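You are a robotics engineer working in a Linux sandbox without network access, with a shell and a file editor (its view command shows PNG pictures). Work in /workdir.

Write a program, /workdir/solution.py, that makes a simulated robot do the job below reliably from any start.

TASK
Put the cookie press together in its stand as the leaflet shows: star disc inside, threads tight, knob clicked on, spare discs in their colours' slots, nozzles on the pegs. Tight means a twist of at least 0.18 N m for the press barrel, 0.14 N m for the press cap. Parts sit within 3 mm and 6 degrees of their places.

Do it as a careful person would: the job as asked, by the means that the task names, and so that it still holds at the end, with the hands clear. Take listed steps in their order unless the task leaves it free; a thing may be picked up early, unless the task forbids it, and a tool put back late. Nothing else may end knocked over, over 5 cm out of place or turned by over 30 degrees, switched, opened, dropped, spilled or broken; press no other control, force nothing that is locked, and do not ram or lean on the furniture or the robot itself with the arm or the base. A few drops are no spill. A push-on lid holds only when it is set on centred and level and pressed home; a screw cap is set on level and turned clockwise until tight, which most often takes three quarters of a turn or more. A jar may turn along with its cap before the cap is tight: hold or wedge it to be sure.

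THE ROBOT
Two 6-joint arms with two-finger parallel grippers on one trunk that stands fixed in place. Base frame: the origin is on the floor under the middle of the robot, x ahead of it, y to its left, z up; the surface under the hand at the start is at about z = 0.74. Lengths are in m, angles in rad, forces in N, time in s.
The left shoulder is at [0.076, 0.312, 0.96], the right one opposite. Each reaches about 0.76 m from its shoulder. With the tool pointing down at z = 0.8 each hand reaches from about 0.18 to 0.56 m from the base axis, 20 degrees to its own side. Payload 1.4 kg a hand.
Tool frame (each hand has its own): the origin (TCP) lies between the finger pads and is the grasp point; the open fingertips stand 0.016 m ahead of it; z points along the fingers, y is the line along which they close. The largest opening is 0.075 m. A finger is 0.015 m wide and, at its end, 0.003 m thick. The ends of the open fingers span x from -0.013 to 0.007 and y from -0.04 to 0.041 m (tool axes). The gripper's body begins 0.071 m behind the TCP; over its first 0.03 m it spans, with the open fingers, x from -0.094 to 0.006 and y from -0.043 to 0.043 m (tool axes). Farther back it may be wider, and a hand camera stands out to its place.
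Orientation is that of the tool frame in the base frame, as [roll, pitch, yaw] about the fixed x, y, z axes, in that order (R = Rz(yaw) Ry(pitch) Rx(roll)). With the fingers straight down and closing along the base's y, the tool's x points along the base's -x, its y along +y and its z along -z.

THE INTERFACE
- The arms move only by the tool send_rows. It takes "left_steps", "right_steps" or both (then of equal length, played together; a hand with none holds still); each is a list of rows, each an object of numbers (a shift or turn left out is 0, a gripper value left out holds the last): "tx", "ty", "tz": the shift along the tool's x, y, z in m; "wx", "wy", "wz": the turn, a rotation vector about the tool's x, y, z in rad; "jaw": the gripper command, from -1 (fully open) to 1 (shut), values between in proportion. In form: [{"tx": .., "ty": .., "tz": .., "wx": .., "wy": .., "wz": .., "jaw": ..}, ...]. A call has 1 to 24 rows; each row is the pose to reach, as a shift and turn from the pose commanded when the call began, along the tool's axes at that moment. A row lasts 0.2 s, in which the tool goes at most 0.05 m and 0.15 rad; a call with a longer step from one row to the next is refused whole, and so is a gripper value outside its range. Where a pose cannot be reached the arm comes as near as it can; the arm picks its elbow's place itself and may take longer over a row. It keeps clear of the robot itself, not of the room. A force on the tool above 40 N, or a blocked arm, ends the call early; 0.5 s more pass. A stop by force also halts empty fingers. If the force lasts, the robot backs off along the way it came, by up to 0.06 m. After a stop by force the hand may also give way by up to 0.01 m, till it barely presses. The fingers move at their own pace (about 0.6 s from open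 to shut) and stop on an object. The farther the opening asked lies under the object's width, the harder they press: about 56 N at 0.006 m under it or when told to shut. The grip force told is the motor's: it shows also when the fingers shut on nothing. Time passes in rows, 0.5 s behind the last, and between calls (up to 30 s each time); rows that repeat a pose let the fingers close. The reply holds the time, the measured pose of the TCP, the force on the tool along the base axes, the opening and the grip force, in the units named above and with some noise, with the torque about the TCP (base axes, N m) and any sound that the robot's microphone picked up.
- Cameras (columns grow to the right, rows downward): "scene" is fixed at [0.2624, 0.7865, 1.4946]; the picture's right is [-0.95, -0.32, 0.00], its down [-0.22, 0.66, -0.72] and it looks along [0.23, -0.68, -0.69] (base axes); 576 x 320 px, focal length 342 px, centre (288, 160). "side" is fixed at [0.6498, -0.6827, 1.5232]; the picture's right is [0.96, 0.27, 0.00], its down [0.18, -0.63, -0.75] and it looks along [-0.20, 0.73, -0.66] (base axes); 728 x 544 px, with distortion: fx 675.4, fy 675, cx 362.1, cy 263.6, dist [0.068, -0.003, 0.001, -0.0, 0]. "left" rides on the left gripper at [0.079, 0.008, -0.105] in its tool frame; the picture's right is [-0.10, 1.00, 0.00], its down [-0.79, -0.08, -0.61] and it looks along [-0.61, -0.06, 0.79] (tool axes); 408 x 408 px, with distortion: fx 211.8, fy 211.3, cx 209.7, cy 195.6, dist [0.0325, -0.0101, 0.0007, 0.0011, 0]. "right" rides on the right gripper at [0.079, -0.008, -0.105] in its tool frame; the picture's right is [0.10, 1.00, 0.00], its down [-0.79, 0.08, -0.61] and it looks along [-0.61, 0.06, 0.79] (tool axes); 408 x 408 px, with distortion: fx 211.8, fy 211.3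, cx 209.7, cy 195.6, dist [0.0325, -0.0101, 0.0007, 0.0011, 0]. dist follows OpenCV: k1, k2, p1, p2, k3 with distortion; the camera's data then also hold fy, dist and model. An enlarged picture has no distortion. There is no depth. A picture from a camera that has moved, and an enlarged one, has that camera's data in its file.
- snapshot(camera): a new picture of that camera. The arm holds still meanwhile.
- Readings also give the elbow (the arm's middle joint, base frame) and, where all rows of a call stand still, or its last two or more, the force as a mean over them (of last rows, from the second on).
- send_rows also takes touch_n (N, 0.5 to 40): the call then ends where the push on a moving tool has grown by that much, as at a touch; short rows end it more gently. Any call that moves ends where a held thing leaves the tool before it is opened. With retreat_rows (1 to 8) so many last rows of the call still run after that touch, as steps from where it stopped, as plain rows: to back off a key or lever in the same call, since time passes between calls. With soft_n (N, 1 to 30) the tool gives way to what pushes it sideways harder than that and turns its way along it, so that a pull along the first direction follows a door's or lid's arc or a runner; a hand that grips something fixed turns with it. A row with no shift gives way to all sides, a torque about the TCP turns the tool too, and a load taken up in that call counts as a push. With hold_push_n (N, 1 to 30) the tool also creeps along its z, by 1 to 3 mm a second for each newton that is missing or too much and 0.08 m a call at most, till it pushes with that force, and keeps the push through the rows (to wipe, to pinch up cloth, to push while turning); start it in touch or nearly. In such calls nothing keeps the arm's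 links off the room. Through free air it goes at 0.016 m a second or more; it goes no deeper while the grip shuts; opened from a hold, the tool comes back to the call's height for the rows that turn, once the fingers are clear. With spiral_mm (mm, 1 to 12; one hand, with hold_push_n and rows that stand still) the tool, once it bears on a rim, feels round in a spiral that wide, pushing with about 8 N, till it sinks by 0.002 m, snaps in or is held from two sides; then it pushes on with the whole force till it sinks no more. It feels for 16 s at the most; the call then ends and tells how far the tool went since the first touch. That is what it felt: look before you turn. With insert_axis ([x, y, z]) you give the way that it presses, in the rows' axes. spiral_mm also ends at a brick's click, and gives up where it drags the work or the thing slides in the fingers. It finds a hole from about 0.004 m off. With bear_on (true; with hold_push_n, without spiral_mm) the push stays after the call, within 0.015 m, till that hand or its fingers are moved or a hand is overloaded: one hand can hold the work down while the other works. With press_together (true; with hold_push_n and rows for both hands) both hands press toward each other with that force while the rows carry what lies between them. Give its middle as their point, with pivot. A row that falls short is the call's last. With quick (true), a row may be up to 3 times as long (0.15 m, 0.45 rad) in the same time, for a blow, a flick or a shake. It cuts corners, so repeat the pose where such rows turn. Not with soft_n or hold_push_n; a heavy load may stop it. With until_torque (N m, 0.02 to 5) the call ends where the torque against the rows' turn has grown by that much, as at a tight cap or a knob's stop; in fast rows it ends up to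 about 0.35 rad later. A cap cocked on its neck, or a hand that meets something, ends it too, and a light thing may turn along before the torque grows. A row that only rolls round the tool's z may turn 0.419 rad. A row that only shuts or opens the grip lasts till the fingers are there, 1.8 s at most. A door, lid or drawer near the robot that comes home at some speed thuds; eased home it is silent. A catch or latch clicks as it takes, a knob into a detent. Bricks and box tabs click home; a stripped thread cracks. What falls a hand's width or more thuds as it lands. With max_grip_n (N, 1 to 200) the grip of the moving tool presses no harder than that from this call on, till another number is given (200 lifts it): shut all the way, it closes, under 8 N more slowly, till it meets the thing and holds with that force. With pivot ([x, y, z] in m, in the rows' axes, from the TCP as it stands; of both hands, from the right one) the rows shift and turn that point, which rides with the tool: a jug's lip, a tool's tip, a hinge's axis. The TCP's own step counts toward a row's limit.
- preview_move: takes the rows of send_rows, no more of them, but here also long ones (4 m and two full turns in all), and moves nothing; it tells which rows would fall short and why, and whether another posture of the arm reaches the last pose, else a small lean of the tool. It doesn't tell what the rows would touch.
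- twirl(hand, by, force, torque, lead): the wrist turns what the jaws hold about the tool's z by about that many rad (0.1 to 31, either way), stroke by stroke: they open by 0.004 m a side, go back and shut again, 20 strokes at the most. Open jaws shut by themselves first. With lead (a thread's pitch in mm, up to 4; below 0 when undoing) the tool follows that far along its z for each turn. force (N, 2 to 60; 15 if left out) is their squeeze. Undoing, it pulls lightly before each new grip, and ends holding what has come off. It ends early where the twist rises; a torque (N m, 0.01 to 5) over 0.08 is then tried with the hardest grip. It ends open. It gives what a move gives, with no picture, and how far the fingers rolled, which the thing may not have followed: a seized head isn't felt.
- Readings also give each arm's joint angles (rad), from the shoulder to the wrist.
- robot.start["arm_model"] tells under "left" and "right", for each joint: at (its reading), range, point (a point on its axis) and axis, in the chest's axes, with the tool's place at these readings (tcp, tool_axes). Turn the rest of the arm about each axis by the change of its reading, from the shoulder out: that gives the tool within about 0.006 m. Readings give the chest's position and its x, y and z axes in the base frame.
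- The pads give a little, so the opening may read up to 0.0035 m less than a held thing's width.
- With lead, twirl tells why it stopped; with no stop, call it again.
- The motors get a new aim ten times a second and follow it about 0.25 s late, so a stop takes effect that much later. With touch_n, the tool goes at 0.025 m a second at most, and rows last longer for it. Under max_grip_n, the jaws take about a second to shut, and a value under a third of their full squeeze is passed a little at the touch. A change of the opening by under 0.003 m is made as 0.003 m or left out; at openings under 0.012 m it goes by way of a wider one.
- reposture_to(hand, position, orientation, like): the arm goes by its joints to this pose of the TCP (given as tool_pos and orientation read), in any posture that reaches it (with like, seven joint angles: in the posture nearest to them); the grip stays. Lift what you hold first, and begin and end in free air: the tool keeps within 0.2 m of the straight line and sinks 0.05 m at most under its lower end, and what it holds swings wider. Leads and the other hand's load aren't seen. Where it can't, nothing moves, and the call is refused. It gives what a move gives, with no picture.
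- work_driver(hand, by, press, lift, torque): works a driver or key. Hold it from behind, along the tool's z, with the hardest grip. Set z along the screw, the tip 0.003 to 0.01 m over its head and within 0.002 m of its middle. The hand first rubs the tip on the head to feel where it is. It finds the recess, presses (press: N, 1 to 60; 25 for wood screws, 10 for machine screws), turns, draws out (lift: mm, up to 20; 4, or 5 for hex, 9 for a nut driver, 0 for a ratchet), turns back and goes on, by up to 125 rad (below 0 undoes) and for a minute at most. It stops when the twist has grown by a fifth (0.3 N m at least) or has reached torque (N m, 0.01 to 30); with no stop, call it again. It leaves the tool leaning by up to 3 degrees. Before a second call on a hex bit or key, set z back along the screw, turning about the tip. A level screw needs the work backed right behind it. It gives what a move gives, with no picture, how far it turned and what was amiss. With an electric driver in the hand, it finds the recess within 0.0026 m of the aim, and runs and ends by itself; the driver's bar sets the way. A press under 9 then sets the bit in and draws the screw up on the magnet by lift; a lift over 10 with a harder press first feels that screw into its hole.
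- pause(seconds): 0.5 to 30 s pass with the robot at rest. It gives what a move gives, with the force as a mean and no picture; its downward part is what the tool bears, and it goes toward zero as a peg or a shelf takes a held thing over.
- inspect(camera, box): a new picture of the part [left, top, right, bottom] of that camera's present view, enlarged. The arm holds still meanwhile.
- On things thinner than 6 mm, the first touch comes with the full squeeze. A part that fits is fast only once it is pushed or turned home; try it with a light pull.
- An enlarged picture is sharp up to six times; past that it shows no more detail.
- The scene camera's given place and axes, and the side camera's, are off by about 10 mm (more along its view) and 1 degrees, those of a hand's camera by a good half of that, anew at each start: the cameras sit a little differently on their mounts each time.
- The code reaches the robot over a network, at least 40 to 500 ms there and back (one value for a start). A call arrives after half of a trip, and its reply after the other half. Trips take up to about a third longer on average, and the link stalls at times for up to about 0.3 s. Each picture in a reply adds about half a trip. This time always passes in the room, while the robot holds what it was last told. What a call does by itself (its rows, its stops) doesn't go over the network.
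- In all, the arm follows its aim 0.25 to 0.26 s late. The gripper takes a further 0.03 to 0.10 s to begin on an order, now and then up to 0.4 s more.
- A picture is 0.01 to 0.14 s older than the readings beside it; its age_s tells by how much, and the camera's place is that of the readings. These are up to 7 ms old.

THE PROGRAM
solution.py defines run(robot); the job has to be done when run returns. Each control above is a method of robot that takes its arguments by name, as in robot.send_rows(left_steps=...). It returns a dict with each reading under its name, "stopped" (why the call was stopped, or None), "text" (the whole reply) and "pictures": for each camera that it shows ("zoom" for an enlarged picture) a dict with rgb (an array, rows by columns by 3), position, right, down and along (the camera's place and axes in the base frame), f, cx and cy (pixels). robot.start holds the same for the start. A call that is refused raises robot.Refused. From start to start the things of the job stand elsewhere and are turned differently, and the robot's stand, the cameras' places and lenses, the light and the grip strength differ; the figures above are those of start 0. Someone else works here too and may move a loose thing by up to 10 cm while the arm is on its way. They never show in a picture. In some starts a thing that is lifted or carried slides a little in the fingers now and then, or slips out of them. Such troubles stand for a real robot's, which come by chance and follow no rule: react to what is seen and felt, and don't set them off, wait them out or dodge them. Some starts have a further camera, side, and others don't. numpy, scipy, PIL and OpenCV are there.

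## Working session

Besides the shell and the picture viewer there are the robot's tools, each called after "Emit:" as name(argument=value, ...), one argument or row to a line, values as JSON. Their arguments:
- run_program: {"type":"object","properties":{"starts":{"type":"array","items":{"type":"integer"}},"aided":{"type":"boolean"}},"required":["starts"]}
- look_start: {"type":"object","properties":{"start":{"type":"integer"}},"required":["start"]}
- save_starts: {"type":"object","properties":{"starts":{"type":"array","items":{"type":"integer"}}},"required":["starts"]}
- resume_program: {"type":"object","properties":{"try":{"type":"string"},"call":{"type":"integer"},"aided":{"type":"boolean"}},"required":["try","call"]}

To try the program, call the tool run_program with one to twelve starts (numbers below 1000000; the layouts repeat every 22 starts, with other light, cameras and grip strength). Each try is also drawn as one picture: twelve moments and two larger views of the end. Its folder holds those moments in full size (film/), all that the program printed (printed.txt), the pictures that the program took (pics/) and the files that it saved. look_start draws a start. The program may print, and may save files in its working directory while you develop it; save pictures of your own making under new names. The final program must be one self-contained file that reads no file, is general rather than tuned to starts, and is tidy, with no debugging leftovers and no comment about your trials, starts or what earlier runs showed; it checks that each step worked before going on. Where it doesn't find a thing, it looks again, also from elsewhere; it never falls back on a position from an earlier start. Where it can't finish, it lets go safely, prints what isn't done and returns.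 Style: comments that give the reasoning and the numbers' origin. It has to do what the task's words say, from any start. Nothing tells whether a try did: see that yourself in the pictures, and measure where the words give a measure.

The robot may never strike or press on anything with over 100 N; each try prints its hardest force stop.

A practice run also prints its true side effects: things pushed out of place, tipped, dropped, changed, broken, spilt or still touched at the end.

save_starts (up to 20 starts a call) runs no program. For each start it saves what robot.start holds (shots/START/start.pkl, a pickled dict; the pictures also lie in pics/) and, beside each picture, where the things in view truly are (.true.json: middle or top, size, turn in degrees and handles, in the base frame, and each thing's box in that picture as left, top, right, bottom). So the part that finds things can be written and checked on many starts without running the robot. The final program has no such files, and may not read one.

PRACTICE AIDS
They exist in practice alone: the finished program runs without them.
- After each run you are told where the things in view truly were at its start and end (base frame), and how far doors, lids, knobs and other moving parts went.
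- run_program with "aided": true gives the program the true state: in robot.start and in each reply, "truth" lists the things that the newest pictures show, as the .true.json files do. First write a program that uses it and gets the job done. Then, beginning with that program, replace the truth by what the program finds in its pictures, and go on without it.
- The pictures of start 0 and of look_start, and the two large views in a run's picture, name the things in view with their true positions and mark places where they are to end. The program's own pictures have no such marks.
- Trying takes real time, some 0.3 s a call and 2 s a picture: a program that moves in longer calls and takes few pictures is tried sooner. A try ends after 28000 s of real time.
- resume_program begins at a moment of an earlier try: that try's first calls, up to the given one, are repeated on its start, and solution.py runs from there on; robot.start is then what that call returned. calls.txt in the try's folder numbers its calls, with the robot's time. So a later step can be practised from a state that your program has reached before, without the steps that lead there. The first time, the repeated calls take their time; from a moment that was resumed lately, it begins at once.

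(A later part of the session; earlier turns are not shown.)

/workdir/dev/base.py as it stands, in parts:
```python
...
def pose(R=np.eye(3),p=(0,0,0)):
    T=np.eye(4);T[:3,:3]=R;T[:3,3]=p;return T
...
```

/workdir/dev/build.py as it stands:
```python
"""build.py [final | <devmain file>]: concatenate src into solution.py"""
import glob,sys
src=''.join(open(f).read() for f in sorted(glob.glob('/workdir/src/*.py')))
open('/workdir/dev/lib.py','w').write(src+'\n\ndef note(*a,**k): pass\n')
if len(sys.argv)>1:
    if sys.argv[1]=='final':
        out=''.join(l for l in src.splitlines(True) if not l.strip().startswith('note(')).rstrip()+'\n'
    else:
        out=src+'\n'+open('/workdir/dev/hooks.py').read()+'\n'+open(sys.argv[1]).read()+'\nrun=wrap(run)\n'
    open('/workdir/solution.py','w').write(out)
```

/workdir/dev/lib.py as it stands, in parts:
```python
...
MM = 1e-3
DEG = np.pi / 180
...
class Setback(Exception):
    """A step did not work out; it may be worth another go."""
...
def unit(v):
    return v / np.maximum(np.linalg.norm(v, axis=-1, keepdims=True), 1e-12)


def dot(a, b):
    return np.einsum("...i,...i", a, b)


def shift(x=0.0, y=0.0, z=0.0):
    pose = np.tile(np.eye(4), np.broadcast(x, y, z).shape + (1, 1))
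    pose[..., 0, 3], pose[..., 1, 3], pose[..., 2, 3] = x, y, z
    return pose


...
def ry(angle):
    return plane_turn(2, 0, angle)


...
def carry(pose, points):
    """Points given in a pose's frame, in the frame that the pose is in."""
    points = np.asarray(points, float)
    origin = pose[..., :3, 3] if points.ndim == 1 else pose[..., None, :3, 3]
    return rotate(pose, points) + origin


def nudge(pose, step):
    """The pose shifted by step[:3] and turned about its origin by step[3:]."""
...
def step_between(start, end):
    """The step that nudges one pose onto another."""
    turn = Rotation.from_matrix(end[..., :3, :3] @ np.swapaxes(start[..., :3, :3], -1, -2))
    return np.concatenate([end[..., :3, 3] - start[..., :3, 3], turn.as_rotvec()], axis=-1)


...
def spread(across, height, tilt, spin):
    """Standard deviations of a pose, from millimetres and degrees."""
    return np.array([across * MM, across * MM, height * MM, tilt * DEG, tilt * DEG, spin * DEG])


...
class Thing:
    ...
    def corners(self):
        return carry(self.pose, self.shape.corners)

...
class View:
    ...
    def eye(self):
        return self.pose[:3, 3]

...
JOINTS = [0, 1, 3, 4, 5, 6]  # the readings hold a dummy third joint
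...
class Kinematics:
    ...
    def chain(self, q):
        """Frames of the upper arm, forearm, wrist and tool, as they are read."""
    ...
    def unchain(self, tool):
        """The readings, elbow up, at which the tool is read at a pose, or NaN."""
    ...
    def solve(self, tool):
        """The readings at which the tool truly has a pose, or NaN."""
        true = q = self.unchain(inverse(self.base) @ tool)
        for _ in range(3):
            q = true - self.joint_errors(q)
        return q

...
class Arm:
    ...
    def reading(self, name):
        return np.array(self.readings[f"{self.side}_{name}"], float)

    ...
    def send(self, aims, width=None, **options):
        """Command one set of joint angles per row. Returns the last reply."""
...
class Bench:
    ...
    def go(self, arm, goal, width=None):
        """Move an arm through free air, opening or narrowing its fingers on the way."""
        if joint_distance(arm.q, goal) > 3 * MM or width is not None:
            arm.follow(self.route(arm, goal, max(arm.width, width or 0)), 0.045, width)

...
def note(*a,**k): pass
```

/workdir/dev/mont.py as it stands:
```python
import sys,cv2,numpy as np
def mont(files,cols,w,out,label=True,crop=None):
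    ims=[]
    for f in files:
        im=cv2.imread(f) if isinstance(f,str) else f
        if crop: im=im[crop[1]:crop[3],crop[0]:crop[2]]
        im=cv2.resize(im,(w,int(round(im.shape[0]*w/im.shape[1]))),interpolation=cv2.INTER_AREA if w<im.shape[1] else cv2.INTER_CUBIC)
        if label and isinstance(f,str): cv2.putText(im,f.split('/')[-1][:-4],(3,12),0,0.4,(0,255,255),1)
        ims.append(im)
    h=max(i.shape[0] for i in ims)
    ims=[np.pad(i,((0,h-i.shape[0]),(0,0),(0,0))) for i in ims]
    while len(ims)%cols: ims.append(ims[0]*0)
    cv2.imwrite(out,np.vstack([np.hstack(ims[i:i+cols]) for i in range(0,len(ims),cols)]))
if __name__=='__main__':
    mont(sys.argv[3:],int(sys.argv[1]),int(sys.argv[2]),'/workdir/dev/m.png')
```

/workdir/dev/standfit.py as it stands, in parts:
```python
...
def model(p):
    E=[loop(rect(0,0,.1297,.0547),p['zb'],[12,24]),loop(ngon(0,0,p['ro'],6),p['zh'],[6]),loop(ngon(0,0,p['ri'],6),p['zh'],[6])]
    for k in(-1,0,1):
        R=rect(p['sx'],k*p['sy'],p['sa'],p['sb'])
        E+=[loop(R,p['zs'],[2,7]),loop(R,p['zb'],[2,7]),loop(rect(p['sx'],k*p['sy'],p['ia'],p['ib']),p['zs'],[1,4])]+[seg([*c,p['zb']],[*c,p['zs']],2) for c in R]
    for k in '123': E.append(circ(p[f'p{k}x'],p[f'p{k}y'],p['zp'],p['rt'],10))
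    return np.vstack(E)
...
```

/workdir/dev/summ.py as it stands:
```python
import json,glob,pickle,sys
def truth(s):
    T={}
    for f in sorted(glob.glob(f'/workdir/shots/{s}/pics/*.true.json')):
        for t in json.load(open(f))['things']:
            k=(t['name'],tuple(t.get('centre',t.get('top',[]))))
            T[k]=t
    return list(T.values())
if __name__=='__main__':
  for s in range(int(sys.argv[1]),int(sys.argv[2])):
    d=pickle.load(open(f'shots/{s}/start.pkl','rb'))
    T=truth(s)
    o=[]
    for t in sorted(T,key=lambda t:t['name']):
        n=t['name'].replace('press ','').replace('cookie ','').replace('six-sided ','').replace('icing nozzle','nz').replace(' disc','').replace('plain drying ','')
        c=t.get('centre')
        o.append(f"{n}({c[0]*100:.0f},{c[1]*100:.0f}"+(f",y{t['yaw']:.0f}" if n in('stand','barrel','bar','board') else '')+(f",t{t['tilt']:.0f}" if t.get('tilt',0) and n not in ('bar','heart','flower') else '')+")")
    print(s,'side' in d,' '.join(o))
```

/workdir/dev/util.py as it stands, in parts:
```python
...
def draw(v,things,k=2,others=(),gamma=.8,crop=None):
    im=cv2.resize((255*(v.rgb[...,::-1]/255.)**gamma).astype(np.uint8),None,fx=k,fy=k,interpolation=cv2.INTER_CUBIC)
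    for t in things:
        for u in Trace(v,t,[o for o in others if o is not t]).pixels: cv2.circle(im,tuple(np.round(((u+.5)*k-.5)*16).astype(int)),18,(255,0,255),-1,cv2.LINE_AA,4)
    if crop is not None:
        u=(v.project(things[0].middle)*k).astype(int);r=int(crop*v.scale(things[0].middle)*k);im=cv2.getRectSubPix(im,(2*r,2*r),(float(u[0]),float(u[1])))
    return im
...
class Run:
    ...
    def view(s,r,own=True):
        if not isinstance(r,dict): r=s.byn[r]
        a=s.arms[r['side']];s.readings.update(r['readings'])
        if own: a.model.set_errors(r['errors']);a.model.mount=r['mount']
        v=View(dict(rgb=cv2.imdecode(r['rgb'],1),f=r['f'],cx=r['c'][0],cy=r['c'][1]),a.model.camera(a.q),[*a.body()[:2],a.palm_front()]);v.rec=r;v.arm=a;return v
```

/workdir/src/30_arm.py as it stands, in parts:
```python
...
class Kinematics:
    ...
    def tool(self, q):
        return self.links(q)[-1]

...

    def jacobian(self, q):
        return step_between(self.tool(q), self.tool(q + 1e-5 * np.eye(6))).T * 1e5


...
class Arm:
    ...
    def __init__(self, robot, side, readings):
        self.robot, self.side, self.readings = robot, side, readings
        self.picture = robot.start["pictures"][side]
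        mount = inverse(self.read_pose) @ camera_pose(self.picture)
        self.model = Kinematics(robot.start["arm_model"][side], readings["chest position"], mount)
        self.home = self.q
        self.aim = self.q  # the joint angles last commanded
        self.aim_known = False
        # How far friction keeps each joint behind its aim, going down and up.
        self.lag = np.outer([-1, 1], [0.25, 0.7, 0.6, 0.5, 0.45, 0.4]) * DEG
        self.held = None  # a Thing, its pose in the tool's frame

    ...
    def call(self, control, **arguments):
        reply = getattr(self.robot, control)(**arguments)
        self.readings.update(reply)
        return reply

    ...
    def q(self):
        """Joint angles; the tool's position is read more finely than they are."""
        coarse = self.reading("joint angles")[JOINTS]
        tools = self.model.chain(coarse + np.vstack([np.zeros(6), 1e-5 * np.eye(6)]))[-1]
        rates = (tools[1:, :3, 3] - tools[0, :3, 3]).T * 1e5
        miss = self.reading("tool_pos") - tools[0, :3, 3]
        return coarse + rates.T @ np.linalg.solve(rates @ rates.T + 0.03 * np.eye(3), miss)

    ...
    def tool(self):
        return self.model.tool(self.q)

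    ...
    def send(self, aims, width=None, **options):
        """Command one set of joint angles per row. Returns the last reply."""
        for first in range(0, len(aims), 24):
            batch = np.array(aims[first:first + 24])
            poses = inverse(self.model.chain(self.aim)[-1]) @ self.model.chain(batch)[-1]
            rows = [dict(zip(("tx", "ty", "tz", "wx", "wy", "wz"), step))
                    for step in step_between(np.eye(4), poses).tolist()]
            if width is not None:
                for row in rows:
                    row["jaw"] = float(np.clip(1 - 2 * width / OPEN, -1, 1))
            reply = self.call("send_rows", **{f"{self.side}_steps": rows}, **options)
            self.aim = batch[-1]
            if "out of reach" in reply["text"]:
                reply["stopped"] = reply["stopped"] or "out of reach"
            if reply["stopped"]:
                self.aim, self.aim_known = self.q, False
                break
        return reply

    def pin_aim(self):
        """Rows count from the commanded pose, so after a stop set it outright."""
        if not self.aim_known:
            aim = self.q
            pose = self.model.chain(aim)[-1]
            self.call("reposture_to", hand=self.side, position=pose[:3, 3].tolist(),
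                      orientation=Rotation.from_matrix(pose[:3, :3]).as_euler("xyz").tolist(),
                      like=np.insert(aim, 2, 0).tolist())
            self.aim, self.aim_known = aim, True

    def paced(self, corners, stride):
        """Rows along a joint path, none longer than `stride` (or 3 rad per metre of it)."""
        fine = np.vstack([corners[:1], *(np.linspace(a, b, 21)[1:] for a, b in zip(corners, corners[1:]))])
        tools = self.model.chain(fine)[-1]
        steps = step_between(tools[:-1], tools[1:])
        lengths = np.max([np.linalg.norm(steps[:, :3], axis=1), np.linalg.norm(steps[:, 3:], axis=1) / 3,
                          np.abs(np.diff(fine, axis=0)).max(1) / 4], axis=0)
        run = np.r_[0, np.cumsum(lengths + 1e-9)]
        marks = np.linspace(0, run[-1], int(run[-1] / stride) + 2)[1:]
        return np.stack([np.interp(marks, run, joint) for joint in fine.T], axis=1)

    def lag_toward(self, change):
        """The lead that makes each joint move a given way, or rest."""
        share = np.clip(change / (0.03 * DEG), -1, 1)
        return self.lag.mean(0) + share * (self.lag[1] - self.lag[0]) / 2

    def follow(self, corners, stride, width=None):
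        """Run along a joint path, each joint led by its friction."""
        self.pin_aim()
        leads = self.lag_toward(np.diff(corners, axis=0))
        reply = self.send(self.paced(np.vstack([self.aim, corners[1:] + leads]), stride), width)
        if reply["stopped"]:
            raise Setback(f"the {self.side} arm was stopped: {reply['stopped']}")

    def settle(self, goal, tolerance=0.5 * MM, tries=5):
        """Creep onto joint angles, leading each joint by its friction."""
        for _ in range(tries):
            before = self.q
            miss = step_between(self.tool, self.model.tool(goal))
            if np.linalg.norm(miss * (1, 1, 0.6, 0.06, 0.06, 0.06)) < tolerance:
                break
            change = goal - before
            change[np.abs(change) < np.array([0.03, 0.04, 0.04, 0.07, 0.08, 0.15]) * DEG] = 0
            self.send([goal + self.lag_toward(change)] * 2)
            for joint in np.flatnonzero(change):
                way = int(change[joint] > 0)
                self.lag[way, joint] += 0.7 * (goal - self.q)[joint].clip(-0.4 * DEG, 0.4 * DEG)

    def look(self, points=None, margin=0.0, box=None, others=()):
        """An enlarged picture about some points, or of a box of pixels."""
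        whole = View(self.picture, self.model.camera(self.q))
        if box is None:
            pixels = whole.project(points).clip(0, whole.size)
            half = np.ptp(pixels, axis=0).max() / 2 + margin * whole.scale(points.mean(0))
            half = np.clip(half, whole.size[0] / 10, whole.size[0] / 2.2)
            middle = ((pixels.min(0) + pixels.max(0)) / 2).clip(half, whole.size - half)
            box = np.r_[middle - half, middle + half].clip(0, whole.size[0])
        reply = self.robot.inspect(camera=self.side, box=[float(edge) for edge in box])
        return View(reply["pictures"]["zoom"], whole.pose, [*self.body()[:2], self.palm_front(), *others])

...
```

```bash
cd /workdir; cat > dev/m2.py <<'E'
def run(robot):
    b=Bench(robot);u=spread(1,1,1,1)
    f=lambda v:' '.join('%.2f'%x for x in v)
    g1=lambda v:' '.join('%.1f'%x for x in v)
    a=b.arms[0];T=shift(.5,.3,.93)@ry(np.pi-20*DEG);b.go(a,a.model.solve(T))
    def cart(d):
        return a.model.unchain(nudge(a.model.chain(a.aim)[-1],np.array(d)*u))
    for ax,sg in ((2,-1),(0,1),(1,1)):
        d=np.eye(6)[ax]*sg;a.send([cart(d*k) for k in np.linspace(0,16,8)]);o=[];Q=[];T0=a.tool;q0=a.q
        for i in range(24): a.send([cart(d*.3)]);o.append(step_between(T0,a.tool)/u);Q.append((a.q-q0)/DEG)
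        for k in range(3): note('cart',ax,k,g1(np.array(o)[:,k]))
        for k in ((1,2,3) if ax!=1 else (0,5)): note('  q',k,f(np.array(Q)[:,k]),'aim',(a.aim-a.q)[k]/DEG)
    for j,st,n in ((5,.1,18),(5,.7,8),(4,.1,18),(3,.7,8)):
        a.send(np.linspace(a.aim,a.aim+2*DEG*np.eye(6)[j],4));o=[];q0=a.q
        for i in range(n): a.send([a.aim+np.eye(6)[j]*st*DEG]);o.append((a.q-q0)[j]/DEG)
        note('stair',j,st,f(o),(a.aim-a.q)[j]/DEG)
E
python3 dev/build.py dev/m2.py
```

```text
(no output)
```

Emit:
run_program(
  starts=[0],
  aided=true,
)

```text
start 0: the program ran to its end; ended at 133 s after 133 calls; force stops 0; side effects: none; picture: runs/015_start0/film.png
truly, at the start (base frame, m): cookie press stand middle [0.466, 0.108, 0.756], turned 25.0 degrees; six-sided press ring middle [0.439, 0.327, 0.76], turned -178.0 degrees; star disc middle [0.485, -0.21, 0.761], turned 106.0 degrees; heart disc middle [0.535, -0.21, 0.773], turned 86.0 degrees; flower disc middle [0.615, -0.216, 0.773], turned 86.0 degrees; bar disc middle [0.575, -0.213, 0.773], turned 86.0 degrees; press plunger middle [0.606, -0.061, 0.806], turned 175.0 degrees; icing nozzle middle [0.444, 0.449, 0.771], turned 94.0 degrees; icing nozzle middle [0.534, 0.353, 0.771], turned -140.0 degrees; icing nozzle middle [0.495, 0.415, 0.771], turned -91.0 degrees; press barrel middle [0.568, 0.479, 0.774], turned -144.0 degrees; press cap middle [0.622, 0.326, 0.758], turned 102.0 degrees; press knob middle [0.467, -0.107, 0.763], turned 100.0 degrees; plain drying board middle [0.518, 0.378, 0.745], turned -86.0 degrees; striped tea towel middle [0.57, -0.38, 0.763], its own corners [[0.57, -0.412, 0.741], [0.68, -0.32, 0.749], [0.567, -0.325, 0.779], [0.414, -0.469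, 0.741]], 21% lying open
truly, at the end (base frame, m): cookie press stand middle [0.466, 0.108, 0.756], turned 25.0 degrees; six-sided press ring middle [0.439, 0.327, 0.76], turned -178.0 degrees; star disc middle [0.485, -0.21, 0.761], turned 106.0 degrees; heart disc middle [0.535, -0.21, 0.773], turned 86.0 degrees; flower disc middle [0.615, -0.216, 0.773], turned 86.0 degrees; bar disc middle [0.575, -0.213, 0.773], turned 86.0 degrees; press plunger middle [0.606, -0.061, 0.806], turned 175.0 degrees; icing nozzle middle [0.444, 0.449, 0.771], turned 94.0 degrees; icing nozzle middle [0.534, 0.353, 0.771], turned -140.0 degrees; icing nozzle middle [0.495, 0.415, 0.771], turned -91.0 degrees; press barrel middle [0.568, 0.479, 0.774], turned -144.0 degrees; press cap middle [0.622, 0.326, 0.758], turned 102.0 degrees; press knob middle [0.467, -0.107, 0.763], turned 100.0 degrees; plain drying board middle [0.518, 0.378, 0.745], turned -86.0 degrees; striped tea towel middle [0.57, -0.38, 0.763], its own corners [[0.57, -0.412, 0.741], [0.68, -0.32, 0.749], [0.567, -0.325, 0.779], [0.414, -0.469, 0.741]], 21% lying open; cookie press leaflet middle [0.797, 0.1, 0.873], turned -91.0 degrees
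```

```bash
cd /workdir; cut -d']' -f2- runs/015_start0/log.txt
```

```text
 cart 2 0 0.1 0.7 0.7 0.6 0.5 0.5 0.5 0.5 0.6 0.5 0.7 0.7 0.7 0.8 1.0 1.0 0.9 0.9 1.3 1.2 1.8 1.7 1.5 1.5
 cart 2 1 0.3 0.2 0.2 0.2 0.3 0.3 0.3 0.3 0.2 0.2 0.1 0.0 0.0 0.0 0.0 -0.1 -0.1 -0.1 -0.4 -0.3 -0.3 0.2 -0.2 0.2
 cart 2 2 -0.3 -1.1 -1.2 -1.2 -1.5 -1.5 -1.6 -1.6 -1.9 -2.0 -2.9 -3.3 -3.3 -3.2 -3.3 -3.4 -3.5 -3.6 -4.7 -4.6 -5.1 -5.1 -5.9 -5.9
   q 1 0.03 0.03 0.06 0.05 0.05 0.05 0.06 0.06 0.10 0.10 0.09 0.11 0.11 0.11 0.11 0.08 0.08 0.13 0.20 0.16 0.20 0.17 0.28 0.28 aim 0.4569
   q 2 0.02 0.23 0.21 0.22 0.29 0.29 0.29 0.29 0.31 0.32 0.54 0.62 0.62 0.61 0.64 0.69 0.70 0.68 0.81 0.86 0.92 0.97 0.98 0.98 aim 0.5519
   q 3 -0.05 -0.42 -0.41 -0.40 -0.45 -0.45 -0.45 -0.45 -0.51 -0.50 -0.80 -0.90 -0.90 -0.91 -1.00 -1.04 -1.03 -1.02 -1.27 -1.30 -1.51 -1.55 -1.53 -1.53 aim -0.4286
 cart 0 0 1.4 1.5 1.6 2.8 2.9 2.8 2.9 3.8 3.8 3.9 4.6 4.6 4.6 4.7 5.6 5.8 5.8 5.8 5.8 5.9 7.3 7.4 7.4 7.9
 cart 0 1 0.2 -0.5 -0.5 0.1 -0.5 -0.1 -0.1 -0.0 -0.0 -0.0 0.1 0.6 0.6 0.3 0.3 0.1 0.0 0.0 0.6 0.4 0.2 -0.0 -0.1 0.3
 cart 0 2 -0.6 0.3 0.4 0.3 0.3 0.5 0.5 0.1 0.1 0.2 0.4 0.4 0.4 0.3 1.0 1.0 1.0 1.0 -0.6 -0.6 0.4 0.5 0.4 0.2
   q 1 0.35 0.36 0.36 0.63 0.66 0.68 0.69 0.92 0.92 0.92 1.13 1.12 1.12 1.17 1.43 1.40 1.42 1.42 1.63 1.64 1.87 1.87 1.88 2.03 aim 0.4309
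   q 2 -0.41 -0.65 -0.66 -1.06 -1.10 -1.19 -1.20 -1.49 -1.49 -1.50 -1.89 -1.89 -1.89 -1.92 -2.51 -2.48 -2.48 -2.48 -2.51 -2.51 -3.09 -3.10 -3.10 -3.30 aim -0.1664
   q 3 0.07 0.29 0.28 0.40 0.41 0.53 0.52 0.57 0.57 0.57 0.78 0.78 0.78 0.79 1.18 1.12 1.10 1.10 1.09 1.08 1.33 1.32 1.32 1.38 aim 0.134
 cart 1 0 -0.0 -0.3 -0.1 -0.3 -0.3 -0.3 -0.3 -0.3 -0.2 -0.2 -0.2 -0.2 -0.3 -0.3 -0.3 -0.3 -0.3 -0.5 -0.4 -0.4 -0.4 -0.3 -0.3 -0.2
 cart 1 1 0.1 0.2 1.0 1.3 1.4 1.5 1.5 3.1 3.1 3.1 3.5 3.6 3.6 4.9 4.9 4.9 5.0 5.2 5.2 5.3 5.3 5.9 6.2 6.9
 cart 1 2 0.0 0.0 -0.2 0.1 0.0 -0.1 -0.1 -0.3 -0.3 -0.3 -0.2 -0.2 -0.3 0.0 -0.1 -0.1 -0.1 -0.1 -0.2 -0.2 -0.2 -0.2 -0.2 -0.2
   q 0 -0.02 -0.03 -0.12 -0.15 -0.16 -0.17 -0.17 -0.40 -0.39 -0.39 -0.44 -0.45 -0.45 -0.62 -0.62 -0.62 -0.63 -0.65 -0.65 -0.66 -0.66 -0.73 -0.77 -0.84 aim -0.2228
   q 5 0.01 0.01 -0.11 -0.11 -0.11 -0.11 -0.11 -0.29 -0.29 -0.29 -0.39 -0.39 -0.39 -0.51 -0.51 -0.51 -0.51 -0.57 -0.57 -0.57 -0.57 -0.68 -0.68 -0.79 aim -0.3818
 stair 5 0.1 0.23 0.23 0.34 0.34 1.09 1.09 1.09 1.09 1.32 1.32 1.32 1.32 1.44 1.49 1.83 2.01 2.01 2.12 0.2117
 stair 5 0.7 0.57 1.38 2.01 2.81 3.50 4.30 4.98 5.62 0.1933
 stair 4 0.1 -0.02 0.28 0.28 0.57 0.57 0.58 0.56 0.56 0.84 0.97 0.97 0.95 0.96 1.65 1.65 1.65 1.93 1.93 0.2434
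 stair 3 0.7 0.74 1.57 2.58 3.05 4.11 4.48 5.69 6.25 0.4076
 real 79 in calls 79
```

```bash
cd /workdir/dev; cat > t8.py <<'E'
from util import *
f=lambda v:' '.join('%7.2f'%x for x in v)
r=Run(15);side='left'
a=r.arms[side];P=None;qb=0
for n,name,k,o in r.log:
    if name=='reposture_to' and k['hand']==side:
        P=shift(*k['position']);P[:3,:3]=Rotation.from_euler('xyz',k['orientation']).as_matrix()
    if name=='send_rows' and side+'_steps' in k:
        row=k[side+'_steps'][-1];st=np.array([row[x] for x in('tx','ty','tz','wx','wy','wz')]);P=P@nudge(np.eye(4),st)
    r.readings.update(o);q=a.reading('joint angles')[JOINTS]
    if 28<n<44 or 77<n<97 or 106<n<122: print(n,f(P[:3,3]*1000),f(Rotation.from_matrix(P[:3,:3]).as_euler('xyz',True)%360),'|',((q-qb)*1000).round().astype(int),f(a.model.unchain(P)[[1,4,5]]*1000))
    qb=q
E
python3 t8.py
```

```text
29  520.75  296.45  905.08  180.60   20.40  180.18 | [-1  5 -7  2  0  0]  596.10 1562.81    6.62
30  521.05  296.45  905.08  180.60   20.40  180.18 | [ 1  2 -4  3  0  2]  597.37 1562.81    6.62
31  521.35  296.45  905.08  180.60   20.40  180.18 | [0 0 0 0 0 0]  598.63 1562.81    6.61
32  521.65  296.45  905.08  180.60   20.40  180.18 | [ 0  3 -8  2  0 -2]  599.90 1562.81    6.61
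33  521.95  296.45  905.08  180.60   20.40  180.18 | [0 2 0 0 0 2]  601.16 1562.81    6.61
34  522.25  296.45  905.08  180.60   20.40  180.18 | [ 0  0 -2  2  0  0]  602.43 1562.80    6.61
35  522.55  296.45  905.08  180.60   20.40  180.18 | [0 0 0 0 0 0]  603.70 1562.80    6.60
36  522.85  296.45  905.08  180.60   20.40  180.18 | [-1  4 -5  1  0 -2]  604.97 1562.80    6.60
37  523.15  296.45  905.08  180.60   20.40  180.18 | [0 0 0 0 0 2]  606.24 1562.80    6.60
38  523.45  296.45  905.08  180.60   20.40  180.18 | [0 0 0 0 0 0]  607.52 1562.80    6.60
39  523.75  296.45  905.08  180.60   20.40  180.18 | [ 0  3 -7  4  0 -2]  608.79 1562.80    6.59
40  524.05  296.45  905.08  180.60   20.40  180.18 | [0 0 0 0 0 0]  610.07 1562.80    6.59
41  524.35  296.45  905.08  180.60   20.40  180.18 | [0 0 0 0 0 0]  611.35 1562.80    6.59
42  524.65  296.45  905.08  180.60   20.40  180.18 | [0 2 0 0 0 0]  612.63 1562.80    6.59
43  524.95  296.45  905.08  180.60   20.40  180.18 | [  0   3 -11   7   0   0]  613.91 1562.80    6.58
78  527.67  318.11  905.11  181.34   20.36  182.31 | [-1  0  0  0 -2 19]  627.93 1544.89   -6.72
79  527.67  318.04  905.11  181.38   20.36  182.42 | [ 0  0  0  0 -4  4]  627.93 1544.89   -4.98
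80  527.68  317.96  905.11  181.42   20.36  182.52 | [0 0 0 0 0 0]  627.93 1544.89   -3.23
81  527.68  317.88  905.11  181.45   20.36  182.63 | [ 0  0 -1  2  0  2]  627.93 1544.89   -1.48
82  527.68  317.81  905.11  181.49   20.35  182.74 | [0 0 0 0 0 0]  627.93 1544.89    0.26
83  527.68  317.73  905.11  181.53   20.35  182.84 | [ 0  0  0  1  4 13]  627.93 1544.89    2.01
84  527.69  317.65  905.12  181.56   20.35  182.95 | [ 1  0 -2  0  0  0]  627.93 1544.89    3.75
85  527.69  317.58  905.12  181.60   20.34  183.06 | [0 0 0 2 0 0]  627.93 1544.89    5.50
86  527.69  317.50  905.12  181.64   20.34  183.16 | [0 0 0 0 0 0]  627.93 1544.89    7.24
87  527.70  317.42  905.12  181.68   20.34  183.27 | [-1  0  0  0 -5  4]  627.93 1544.89    8.99
88  527.70  317.35  905.12  181.71   20.34  183.38 | [0 0 0 0 0 0]  627.93 1544.89   10.73
89  527.70  317.27  905.13  181.75   20.33  183.48 | [0 2 0 0 0 0]  627.93 1544.89   12.48
90  527.71  317.19  905.13  181.79   20.33  183.59 | [ 0  0  0 -2  0  0]  627.93 1544.89   14.22
91  527.71  317.12  905.13  181.82   20.33  183.70 | [1 0 0 0 0 2]  627.93 1544.89   15.97
92  527.72  317.04  905.13  181.86   20.32  183.80 | [0 0 0 0 0 1]  627.93 1544.89   17.71
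93  527.72  316.96  905.14  181.90   20.32  183.91 | [0 0 0 0 0 6]  627.93 1544.89   19.46
94  527.73  316.89  905.14  181.93   20.32  184.02 | [0 0 0 0 0 3]  627.93 1544.89   21.20
95  527.73  316.81  905.14  181.97   20.31  184.12 | [ 0  0 -2  0  0  0]  627.93 1544.89   22.95
96  527.73  316.73  905.14  182.01   20.31  184.23 | [-1  0  0  0  0  2]  627.93 1544.89   24.70
107  528.27  317.04  905.19  182.72   20.19  192.33 | [-2  0  5 -2  0  0]  627.93 1581.54  157.34
108  528.26  317.33  905.18  182.62   20.20  192.33 | [2 0 0 0 5 2]  627.93 1583.29  157.34
109  528.25  317.62  905.17  182.52   20.22  192.33 | [0 0 0 0 0 0]  627.93 1585.03  157.34
110  528.24  317.91  905.17  182.43   20.23  192.33 | [3 0 2 0 5 2]  627.93 1586.78  157.34
111  528.23  318.20  905.16  182.33   20.25  192.33 | [-3  0  0  0  0 -2]  627.93 1588.52  157.34
112  528.21  318.49  905.15  182.23   20.27  192.33 | [0 0 0 0 0 0]  627.93 1590.27  157.34
113  528.20  318.78  905.15  182.13   20.28  192.33 | [-2  0  0  0  0  0]  627.93 1592.01  157.34
114  528.19  319.07  905.14  182.03   20.30  192.34 | [0 0 0 0 0 0]  627.93 1593.76  157.34
115  528.18  319.36  905.14  181.93   20.31  192.34 | [2 0 0 0 5 2]  627.93 1595.50  157.34
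116  528.17  319.65  905.13  181.83   20.33  192.34 | [0 0 0 0 2 0]  627.93 1597.25  157.34
117  528.15  319.94  905.13  181.74   20.34  192.34 | [0 0 0 0 0 0]  627.93 1598.99  157.34
118  528.14  320.23  905.13  181.64   20.36  192.34 | [-2  0  0  0  0 -2]  627.93 1600.74  157.34
119  528.13  320.52  905.12  181.54   20.37  192.34 | [ 0  0  0 -2  0  0]  627.93 1602.48  157.34
120  528.12  320.81  905.12  181.44   20.39  192.34 | [ 0  0  0  2 12  2]  627.93 1604.23  157.34
121  528.10  321.10  905.12  181.34   20.41  192.34 | [0 0 0 2 0 0]  627.93 1605.97  157.34
```

```bash
cd /workdir/dev; cat > t9.py <<'E'
from util import *
seqs=[]
for rn,side,lo,hi in ((12,'left',3,13),(15,'left',77,105),(15,'left',105,124),(15,'left',124,140),(11,'left',17,30),(11,'left',8,18)):
    r=Run(rn);a=r.arms[side];P=None;D=[]
    for n,name,k,o in r.log:
        if name=='inspect':continue
        if name=='reposture_to' and k['hand']==side:
            P=shift(*k['position']);P[:3,:3]=Rotation.from_euler('xyz',k['orientation']).as_matrix()
        r.readings.update(o);q=a.q
        if name=='send_rows' and side+'_steps' in k:
            row=k[side+'_steps'][-1];P=P@nudge(np.eye(4),[row[x] for x in('tx','ty','tz','wx','wy','wz')])
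        if lo<n<hi: D.append((P,q))
    seqs.append((a.model,*map(np.array,zip(*D))))
JS=[range(6),[5],[4],[3],[1,2,3],[0,4,5]]
def rnd(R,mode,g):
    Q=lambda v:(v/g).round()*g;r=Rotation.from_matrix(R)
    if mode=='none': return R
    if mode=='svd': U,_,V=np.linalg.svd(Q(R));return U@V
    if mode=='mjq':
        M=Q(R);o=[]
        for m in M:
            c=np.array([[1+m[0,0]-m[1,1]-m[2,2],m[0,1]+m[1,0],m[0,2]+m[2,0],m[2,1]-m[1,2]],[m[0,1]+m[1,0],1-m[0,0]+m[1,1]-m[2,2],m[1,2]+m[2,1],m[0,2]-m[2,0]]]);o.append(c[int(m[1,1]>m[0,0])])
        return Rotation.from_quat(o).as_matrix()
    if mode=='quat': return Rotation.from_quat(Q(r.as_quat())).as_matrix()
    if mode=='rv': return Rotation.from_rotvec(Q(r.as_rotvec())).as_matrix()
    if isinstance(mode,tuple):
        i,j=mode;k=3-i-j;M=Q(R);M[:,:,i]=unit(M[:,:,i]);M[:,:,j]=unit(M[:,:,j]-M[:,:,i]*dot(M[:,:,i],M[:,:,j])[:,None]);M[:,:,k]=np.cross(M[:,:,(k+1)%3],M[:,:,(k+2)%3]);return M
    return Rotation.from_euler(mode,Q(r.as_euler(mode))).as_matrix()
res=[]
for mode in('none','svd','mjq','quat','rv',(2,1),(2,0),(0,1),(1,2),(0,2),(1,0),'xyz','XYZ','ZYZ','zxy'):
  for g in(.01,.005,DEG,DEG/2):
    o=[]
    for (m,P,q),js in zip(seqs,JS):
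        T=P.copy();T[:,:3,:3]=rnd(P[:,:3,:3],mode,g);T[:,:3,3]=T[:,:3,3].round(3)
        o.append(np.sqrt(((m.unchain(T)-q)[:,list(js)]/DEG).var(0).mean()))
    res.append((np.mean(o),mode,g,np.array(o)))
for x in sorted(res,key=lambda x:x[0])[:10]:print(x)
print(sorted(res,key=lambda x:x[3][0])[:3])
E
python3 t9.py
```

```text
(np.float64(0.18056317292438928), 'none', 0.01, array([0.159, 0.162, 0.161, 0.253, 0.238, 0.111]))
(np.float64(0.18056317292438928), 'none', 0.005, array([0.159, 0.162, 0.161, 0.253, 0.238, 0.111]))
(np.float64(0.18056317292438928), 'none', 0.017453292519943295, array([0.159, 0.162, 0.161, 0.253, 0.238, 0.111]))
(np.float64(0.18056317292438928), 'none', 0.008726646259971648, array([0.159, 0.162, 0.161, 0.253, 0.238, 0.111]))
(np.float64(0.1934212323737219), 'ZYZ', 0.005, array([0.224, 0.173, 0.163, 0.276, 0.204, 0.122]))
(np.float64(0.19479182600368086), 'XYZ', 0.005, array([0.198, 0.185, 0.193, 0.157, 0.335, 0.101]))
(np.float64(0.1950782811166789), (0, 2), 0.005, array([0.186, 0.186, 0.199, 0.291, 0.205, 0.104]))
(np.float64(0.19659689933985489), (0, 1), 0.005, array([0.19 , 0.178, 0.195, 0.292, 0.205, 0.119]))
(np.float64(0.19668434532739135), 'mjq', 0.005, array([0.187, 0.17 , 0.185, 0.318, 0.213, 0.107]))
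(np.float64(0.196734644308336), 'svd', 0.005, array([0.187, 0.172, 0.185, 0.314, 0.217, 0.105]))
[(np.float64(0.25743221948582956), 'xyz', 0.01, array([0.146, 0.217, 0.178, 0.428, 0.388, 0.188])), (np.float64(0.18056317292438928), 'none', 0.01, array([0.159, 0.162, 0.161, 0.253, 0.238, 0.111])), (np.float64(0.18056317292438928), 'none', 0.005, array([0.159, 0.162, 0.161, 0.253, 0.238, 0.111]))]
```

```bash
cd /workdir
python3 - <<'E'
s=open('/workdir/src/30_arm.py').read()
a=s.index('    def paced');b=s.index('    def look')
s=s[:a]+'''    def paced(self, corners, stride):
        """Rows along a joint path, none longer than `stride` (or 3 rad per metre of it)."""
        fine = np.vstack([corners[:1], *(np.linspace(a, b, 21)[1:] for a, b in zip(corners, corners[1:]))])
        tools = self.model.chain(fine)[-1]
        steps = step_between(tools[:-1], tools[1:])
        lengths = np.max([np.linalg.norm(steps[:, :3], axis=1), np.linalg.norm(steps[:, 3:], axis=1) / 3,
                          np.abs(np.diff(fine, axis=0)).max(1) / 4], axis=0)
        run = np.r_[0, np.cumsum(lengths + 1e-9)]
        # The soft arm swings after a sudden stop, so the last rows get shorter.
        strides = [min(stride, 4 * MM)]
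        while sum(strides) < run[-1]:
            strides.insert(0, min(stride, 2.5 * strides[0]))
        marks = np.cumsum(strides) * run[-1] / sum(strides)
        return np.stack([np.interp(marks, run, joint) for joint in fine.T], axis=1)

    def lead(self, change):
        """How far ahead each joint has to be aimed to make a change."""
        share = np.clip(change / (0.1 * DEG), -1, 1)
        return self.band.mean(0) + share * (self.band[1] - self.band[0]) / 2

    def follow(self, corners, stride, width=None):
        """Run along a joint path through free air, and learn the friction from it."""
        self.pin_aim()
        changes = np.diff(corners, axis=0)
        reply = self.send(self.paced(np.vstack([self.aim, corners[1:] + self.lead(changes)]), stride), width)
        if reply["stopped"]:
            raise Setback(f"the {self.side} arm was stopped: {reply['stopped']}")
        for joint in np.flatnonzero(np.abs(changes[-1]) > 3 * DEG):
            entry = int(changes[-1, joint] > 0), joint
            self.band_weight[entry] = min(self.band_weight[entry] + 1, 10)
            self.band[entry] += ((self.aim - self.q)[joint] - self.band[entry]) / self.band_weight[entry]
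        self.lag = self.lead(changes[-1])

    def glide(self, offset, point, stride=4 * MM, **options):
        """Move a point of the hand by an offset, commanding no turn.

        Commands are resolved to about half a degree, so that any turn jolts
        the joints by millimetres; a plain shift is good to half a millimetre.
        """
        self.pin_aim()
        rates = self.model.jacobian(self.q, point)[:3]
        per_shift = np.linalg.inv(self.model.jacobian(self.aim, as_read=True))[:, :3]
        command = np.array(offset, float)
        for _ in range(60):  # grow the command till it has taken up the friction's slack
            lag = self.lag + per_shift @ command
            command += 0.5 * (offset - rates @ (lag - lag.clip(*self.band)))
        command = offset + 0.8 * (command - offset)  # better short than past
        count = int(np.linalg.norm(command) / stride) + 2
        steps = np.outer(1 - (1 - np.arange(1, count + 1) / count) ** 1.5, np.r_[command, 0, 0, 0])
        aims = self.model.unchain(nudge(self.model.chain(self.aim)[-1], steps))
        if np.isnan(aims).any():
            raise Setback(f"the {self.side} arm is stretched out")
        return self.send(aims, **options)

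    def settle(self, goal, point=(0, 0, 0), across=0.7 * MM, height=1.2 * MM, tries=4):
        """Bring a point of the hand to where it is at a goal pose."""
        for _ in range(tries):
            miss = carry(goal, point) - carry(self.tool, point)
            note("  settle", miss / MM)
            if np.hypot(*miss[:2]) < across and abs(miss[2]) < height:
                break
            self.glide(miss, point)

'''+s[b:]
s=s.replace('''        self.lag = np.outer([-1, 1], [0.25, 0.7, 0.6, 0.5, 0.45, 0.4]) * DEG
''','''        self.band = np.outer([-1, 1], [0.22, 0.7, 0.5, 0.35, 0.3, 0.3]) * DEG
        self.band_weight = np.full((2, 6), 3)
        self.lag = np.zeros(6)  # where each joint stands within its band
''')
s=s.replace('''            reply = self.call("send_rows", **{f"{self.side}_steps": rows}, **options)
            self.aim = batch[-1]
''','''            lead_before = self.aim - self.q
            reply = self.call("send_rows", **{f"{self.side}_steps": rows}, **options)
            self.aim = batch[-1]
            self.lag = (self.lag + self.aim - self.q - lead_before).clip(*self.band)
''')
s=s.replace("self.aim, self.aim_known = aim, True","self.aim, self.aim_known, self.lag = aim, True, np.zeros(6)")
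s=s.replace('''    def jacobian(self, q):
        return step_between(self.tool(q), self.tool(q + 1e-5 * np.eye(6))).T * 1e5
''','''    def jacobian(self, q, point=(0, 0, 0), as_read=False):
        postures = q + np.vstack([np.zeros(6), 1e-5 * np.eye(6)])
        poses = (self.chain(postures)[-1] if as_read else self.tool(postures)) @ shift(*point)
        return step_between(poses[0], poses[1:]).T * 1e5
''')
s=s.replace('''        tools = self.model.chain(coarse + np.vstack([np.zeros(6), 1e-5 * np.eye(6)]))[-1]
        rates = (tools[1:, :3, 3] - tools[0, :3, 3]).T * 1e5
        miss = self.reading("tool_pos") - tools[0, :3, 3]
''','''        rates = self.model.jacobian(coarse, as_read=True)[:3]
        miss = self.reading("tool_pos") - self.model.chain(coarse)[-1][:3, 3]
''')
open('/workdir/src/30_arm.py','w').write(s)
E
cd dev; cat > t8.py <<'E'
from util import *
r=Run(10)
v=[r.view(x) for x in r.views if isinstance(x['tag'],tuple)]
print([(x.rec['n'],x.rec['tag'][0]) for x in v])
mont([draw(x,[],1) for x in v],6,300,'m.png')
E
python3 t8.py
```

```text
[(81, 'six-sided press ring'), (83, 'six-sided press ring'), (85, 'icing nozzle'), (87, 'icing nozzle'), (89, 'icing nozzle'), (91, 'icing nozzle'), (93, 'icing nozzle'), (95, 'icing nozzle'), (97, 'press barrel'), (99, 'press barrel'), (101, 'press cap'), (103, 'press cap'), (185, 'star disc'), (187, 'star disc'), (189, 'heart disc'), (191, 'heart disc'), (193, 'flower disc'), (195, 'flower disc'), (197, 'bar disc'), (199, 'bar disc'), (201, 'press plunger'), (203, 'press plunger'), (205, 'press knob'), (207, 'press knob')]
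```

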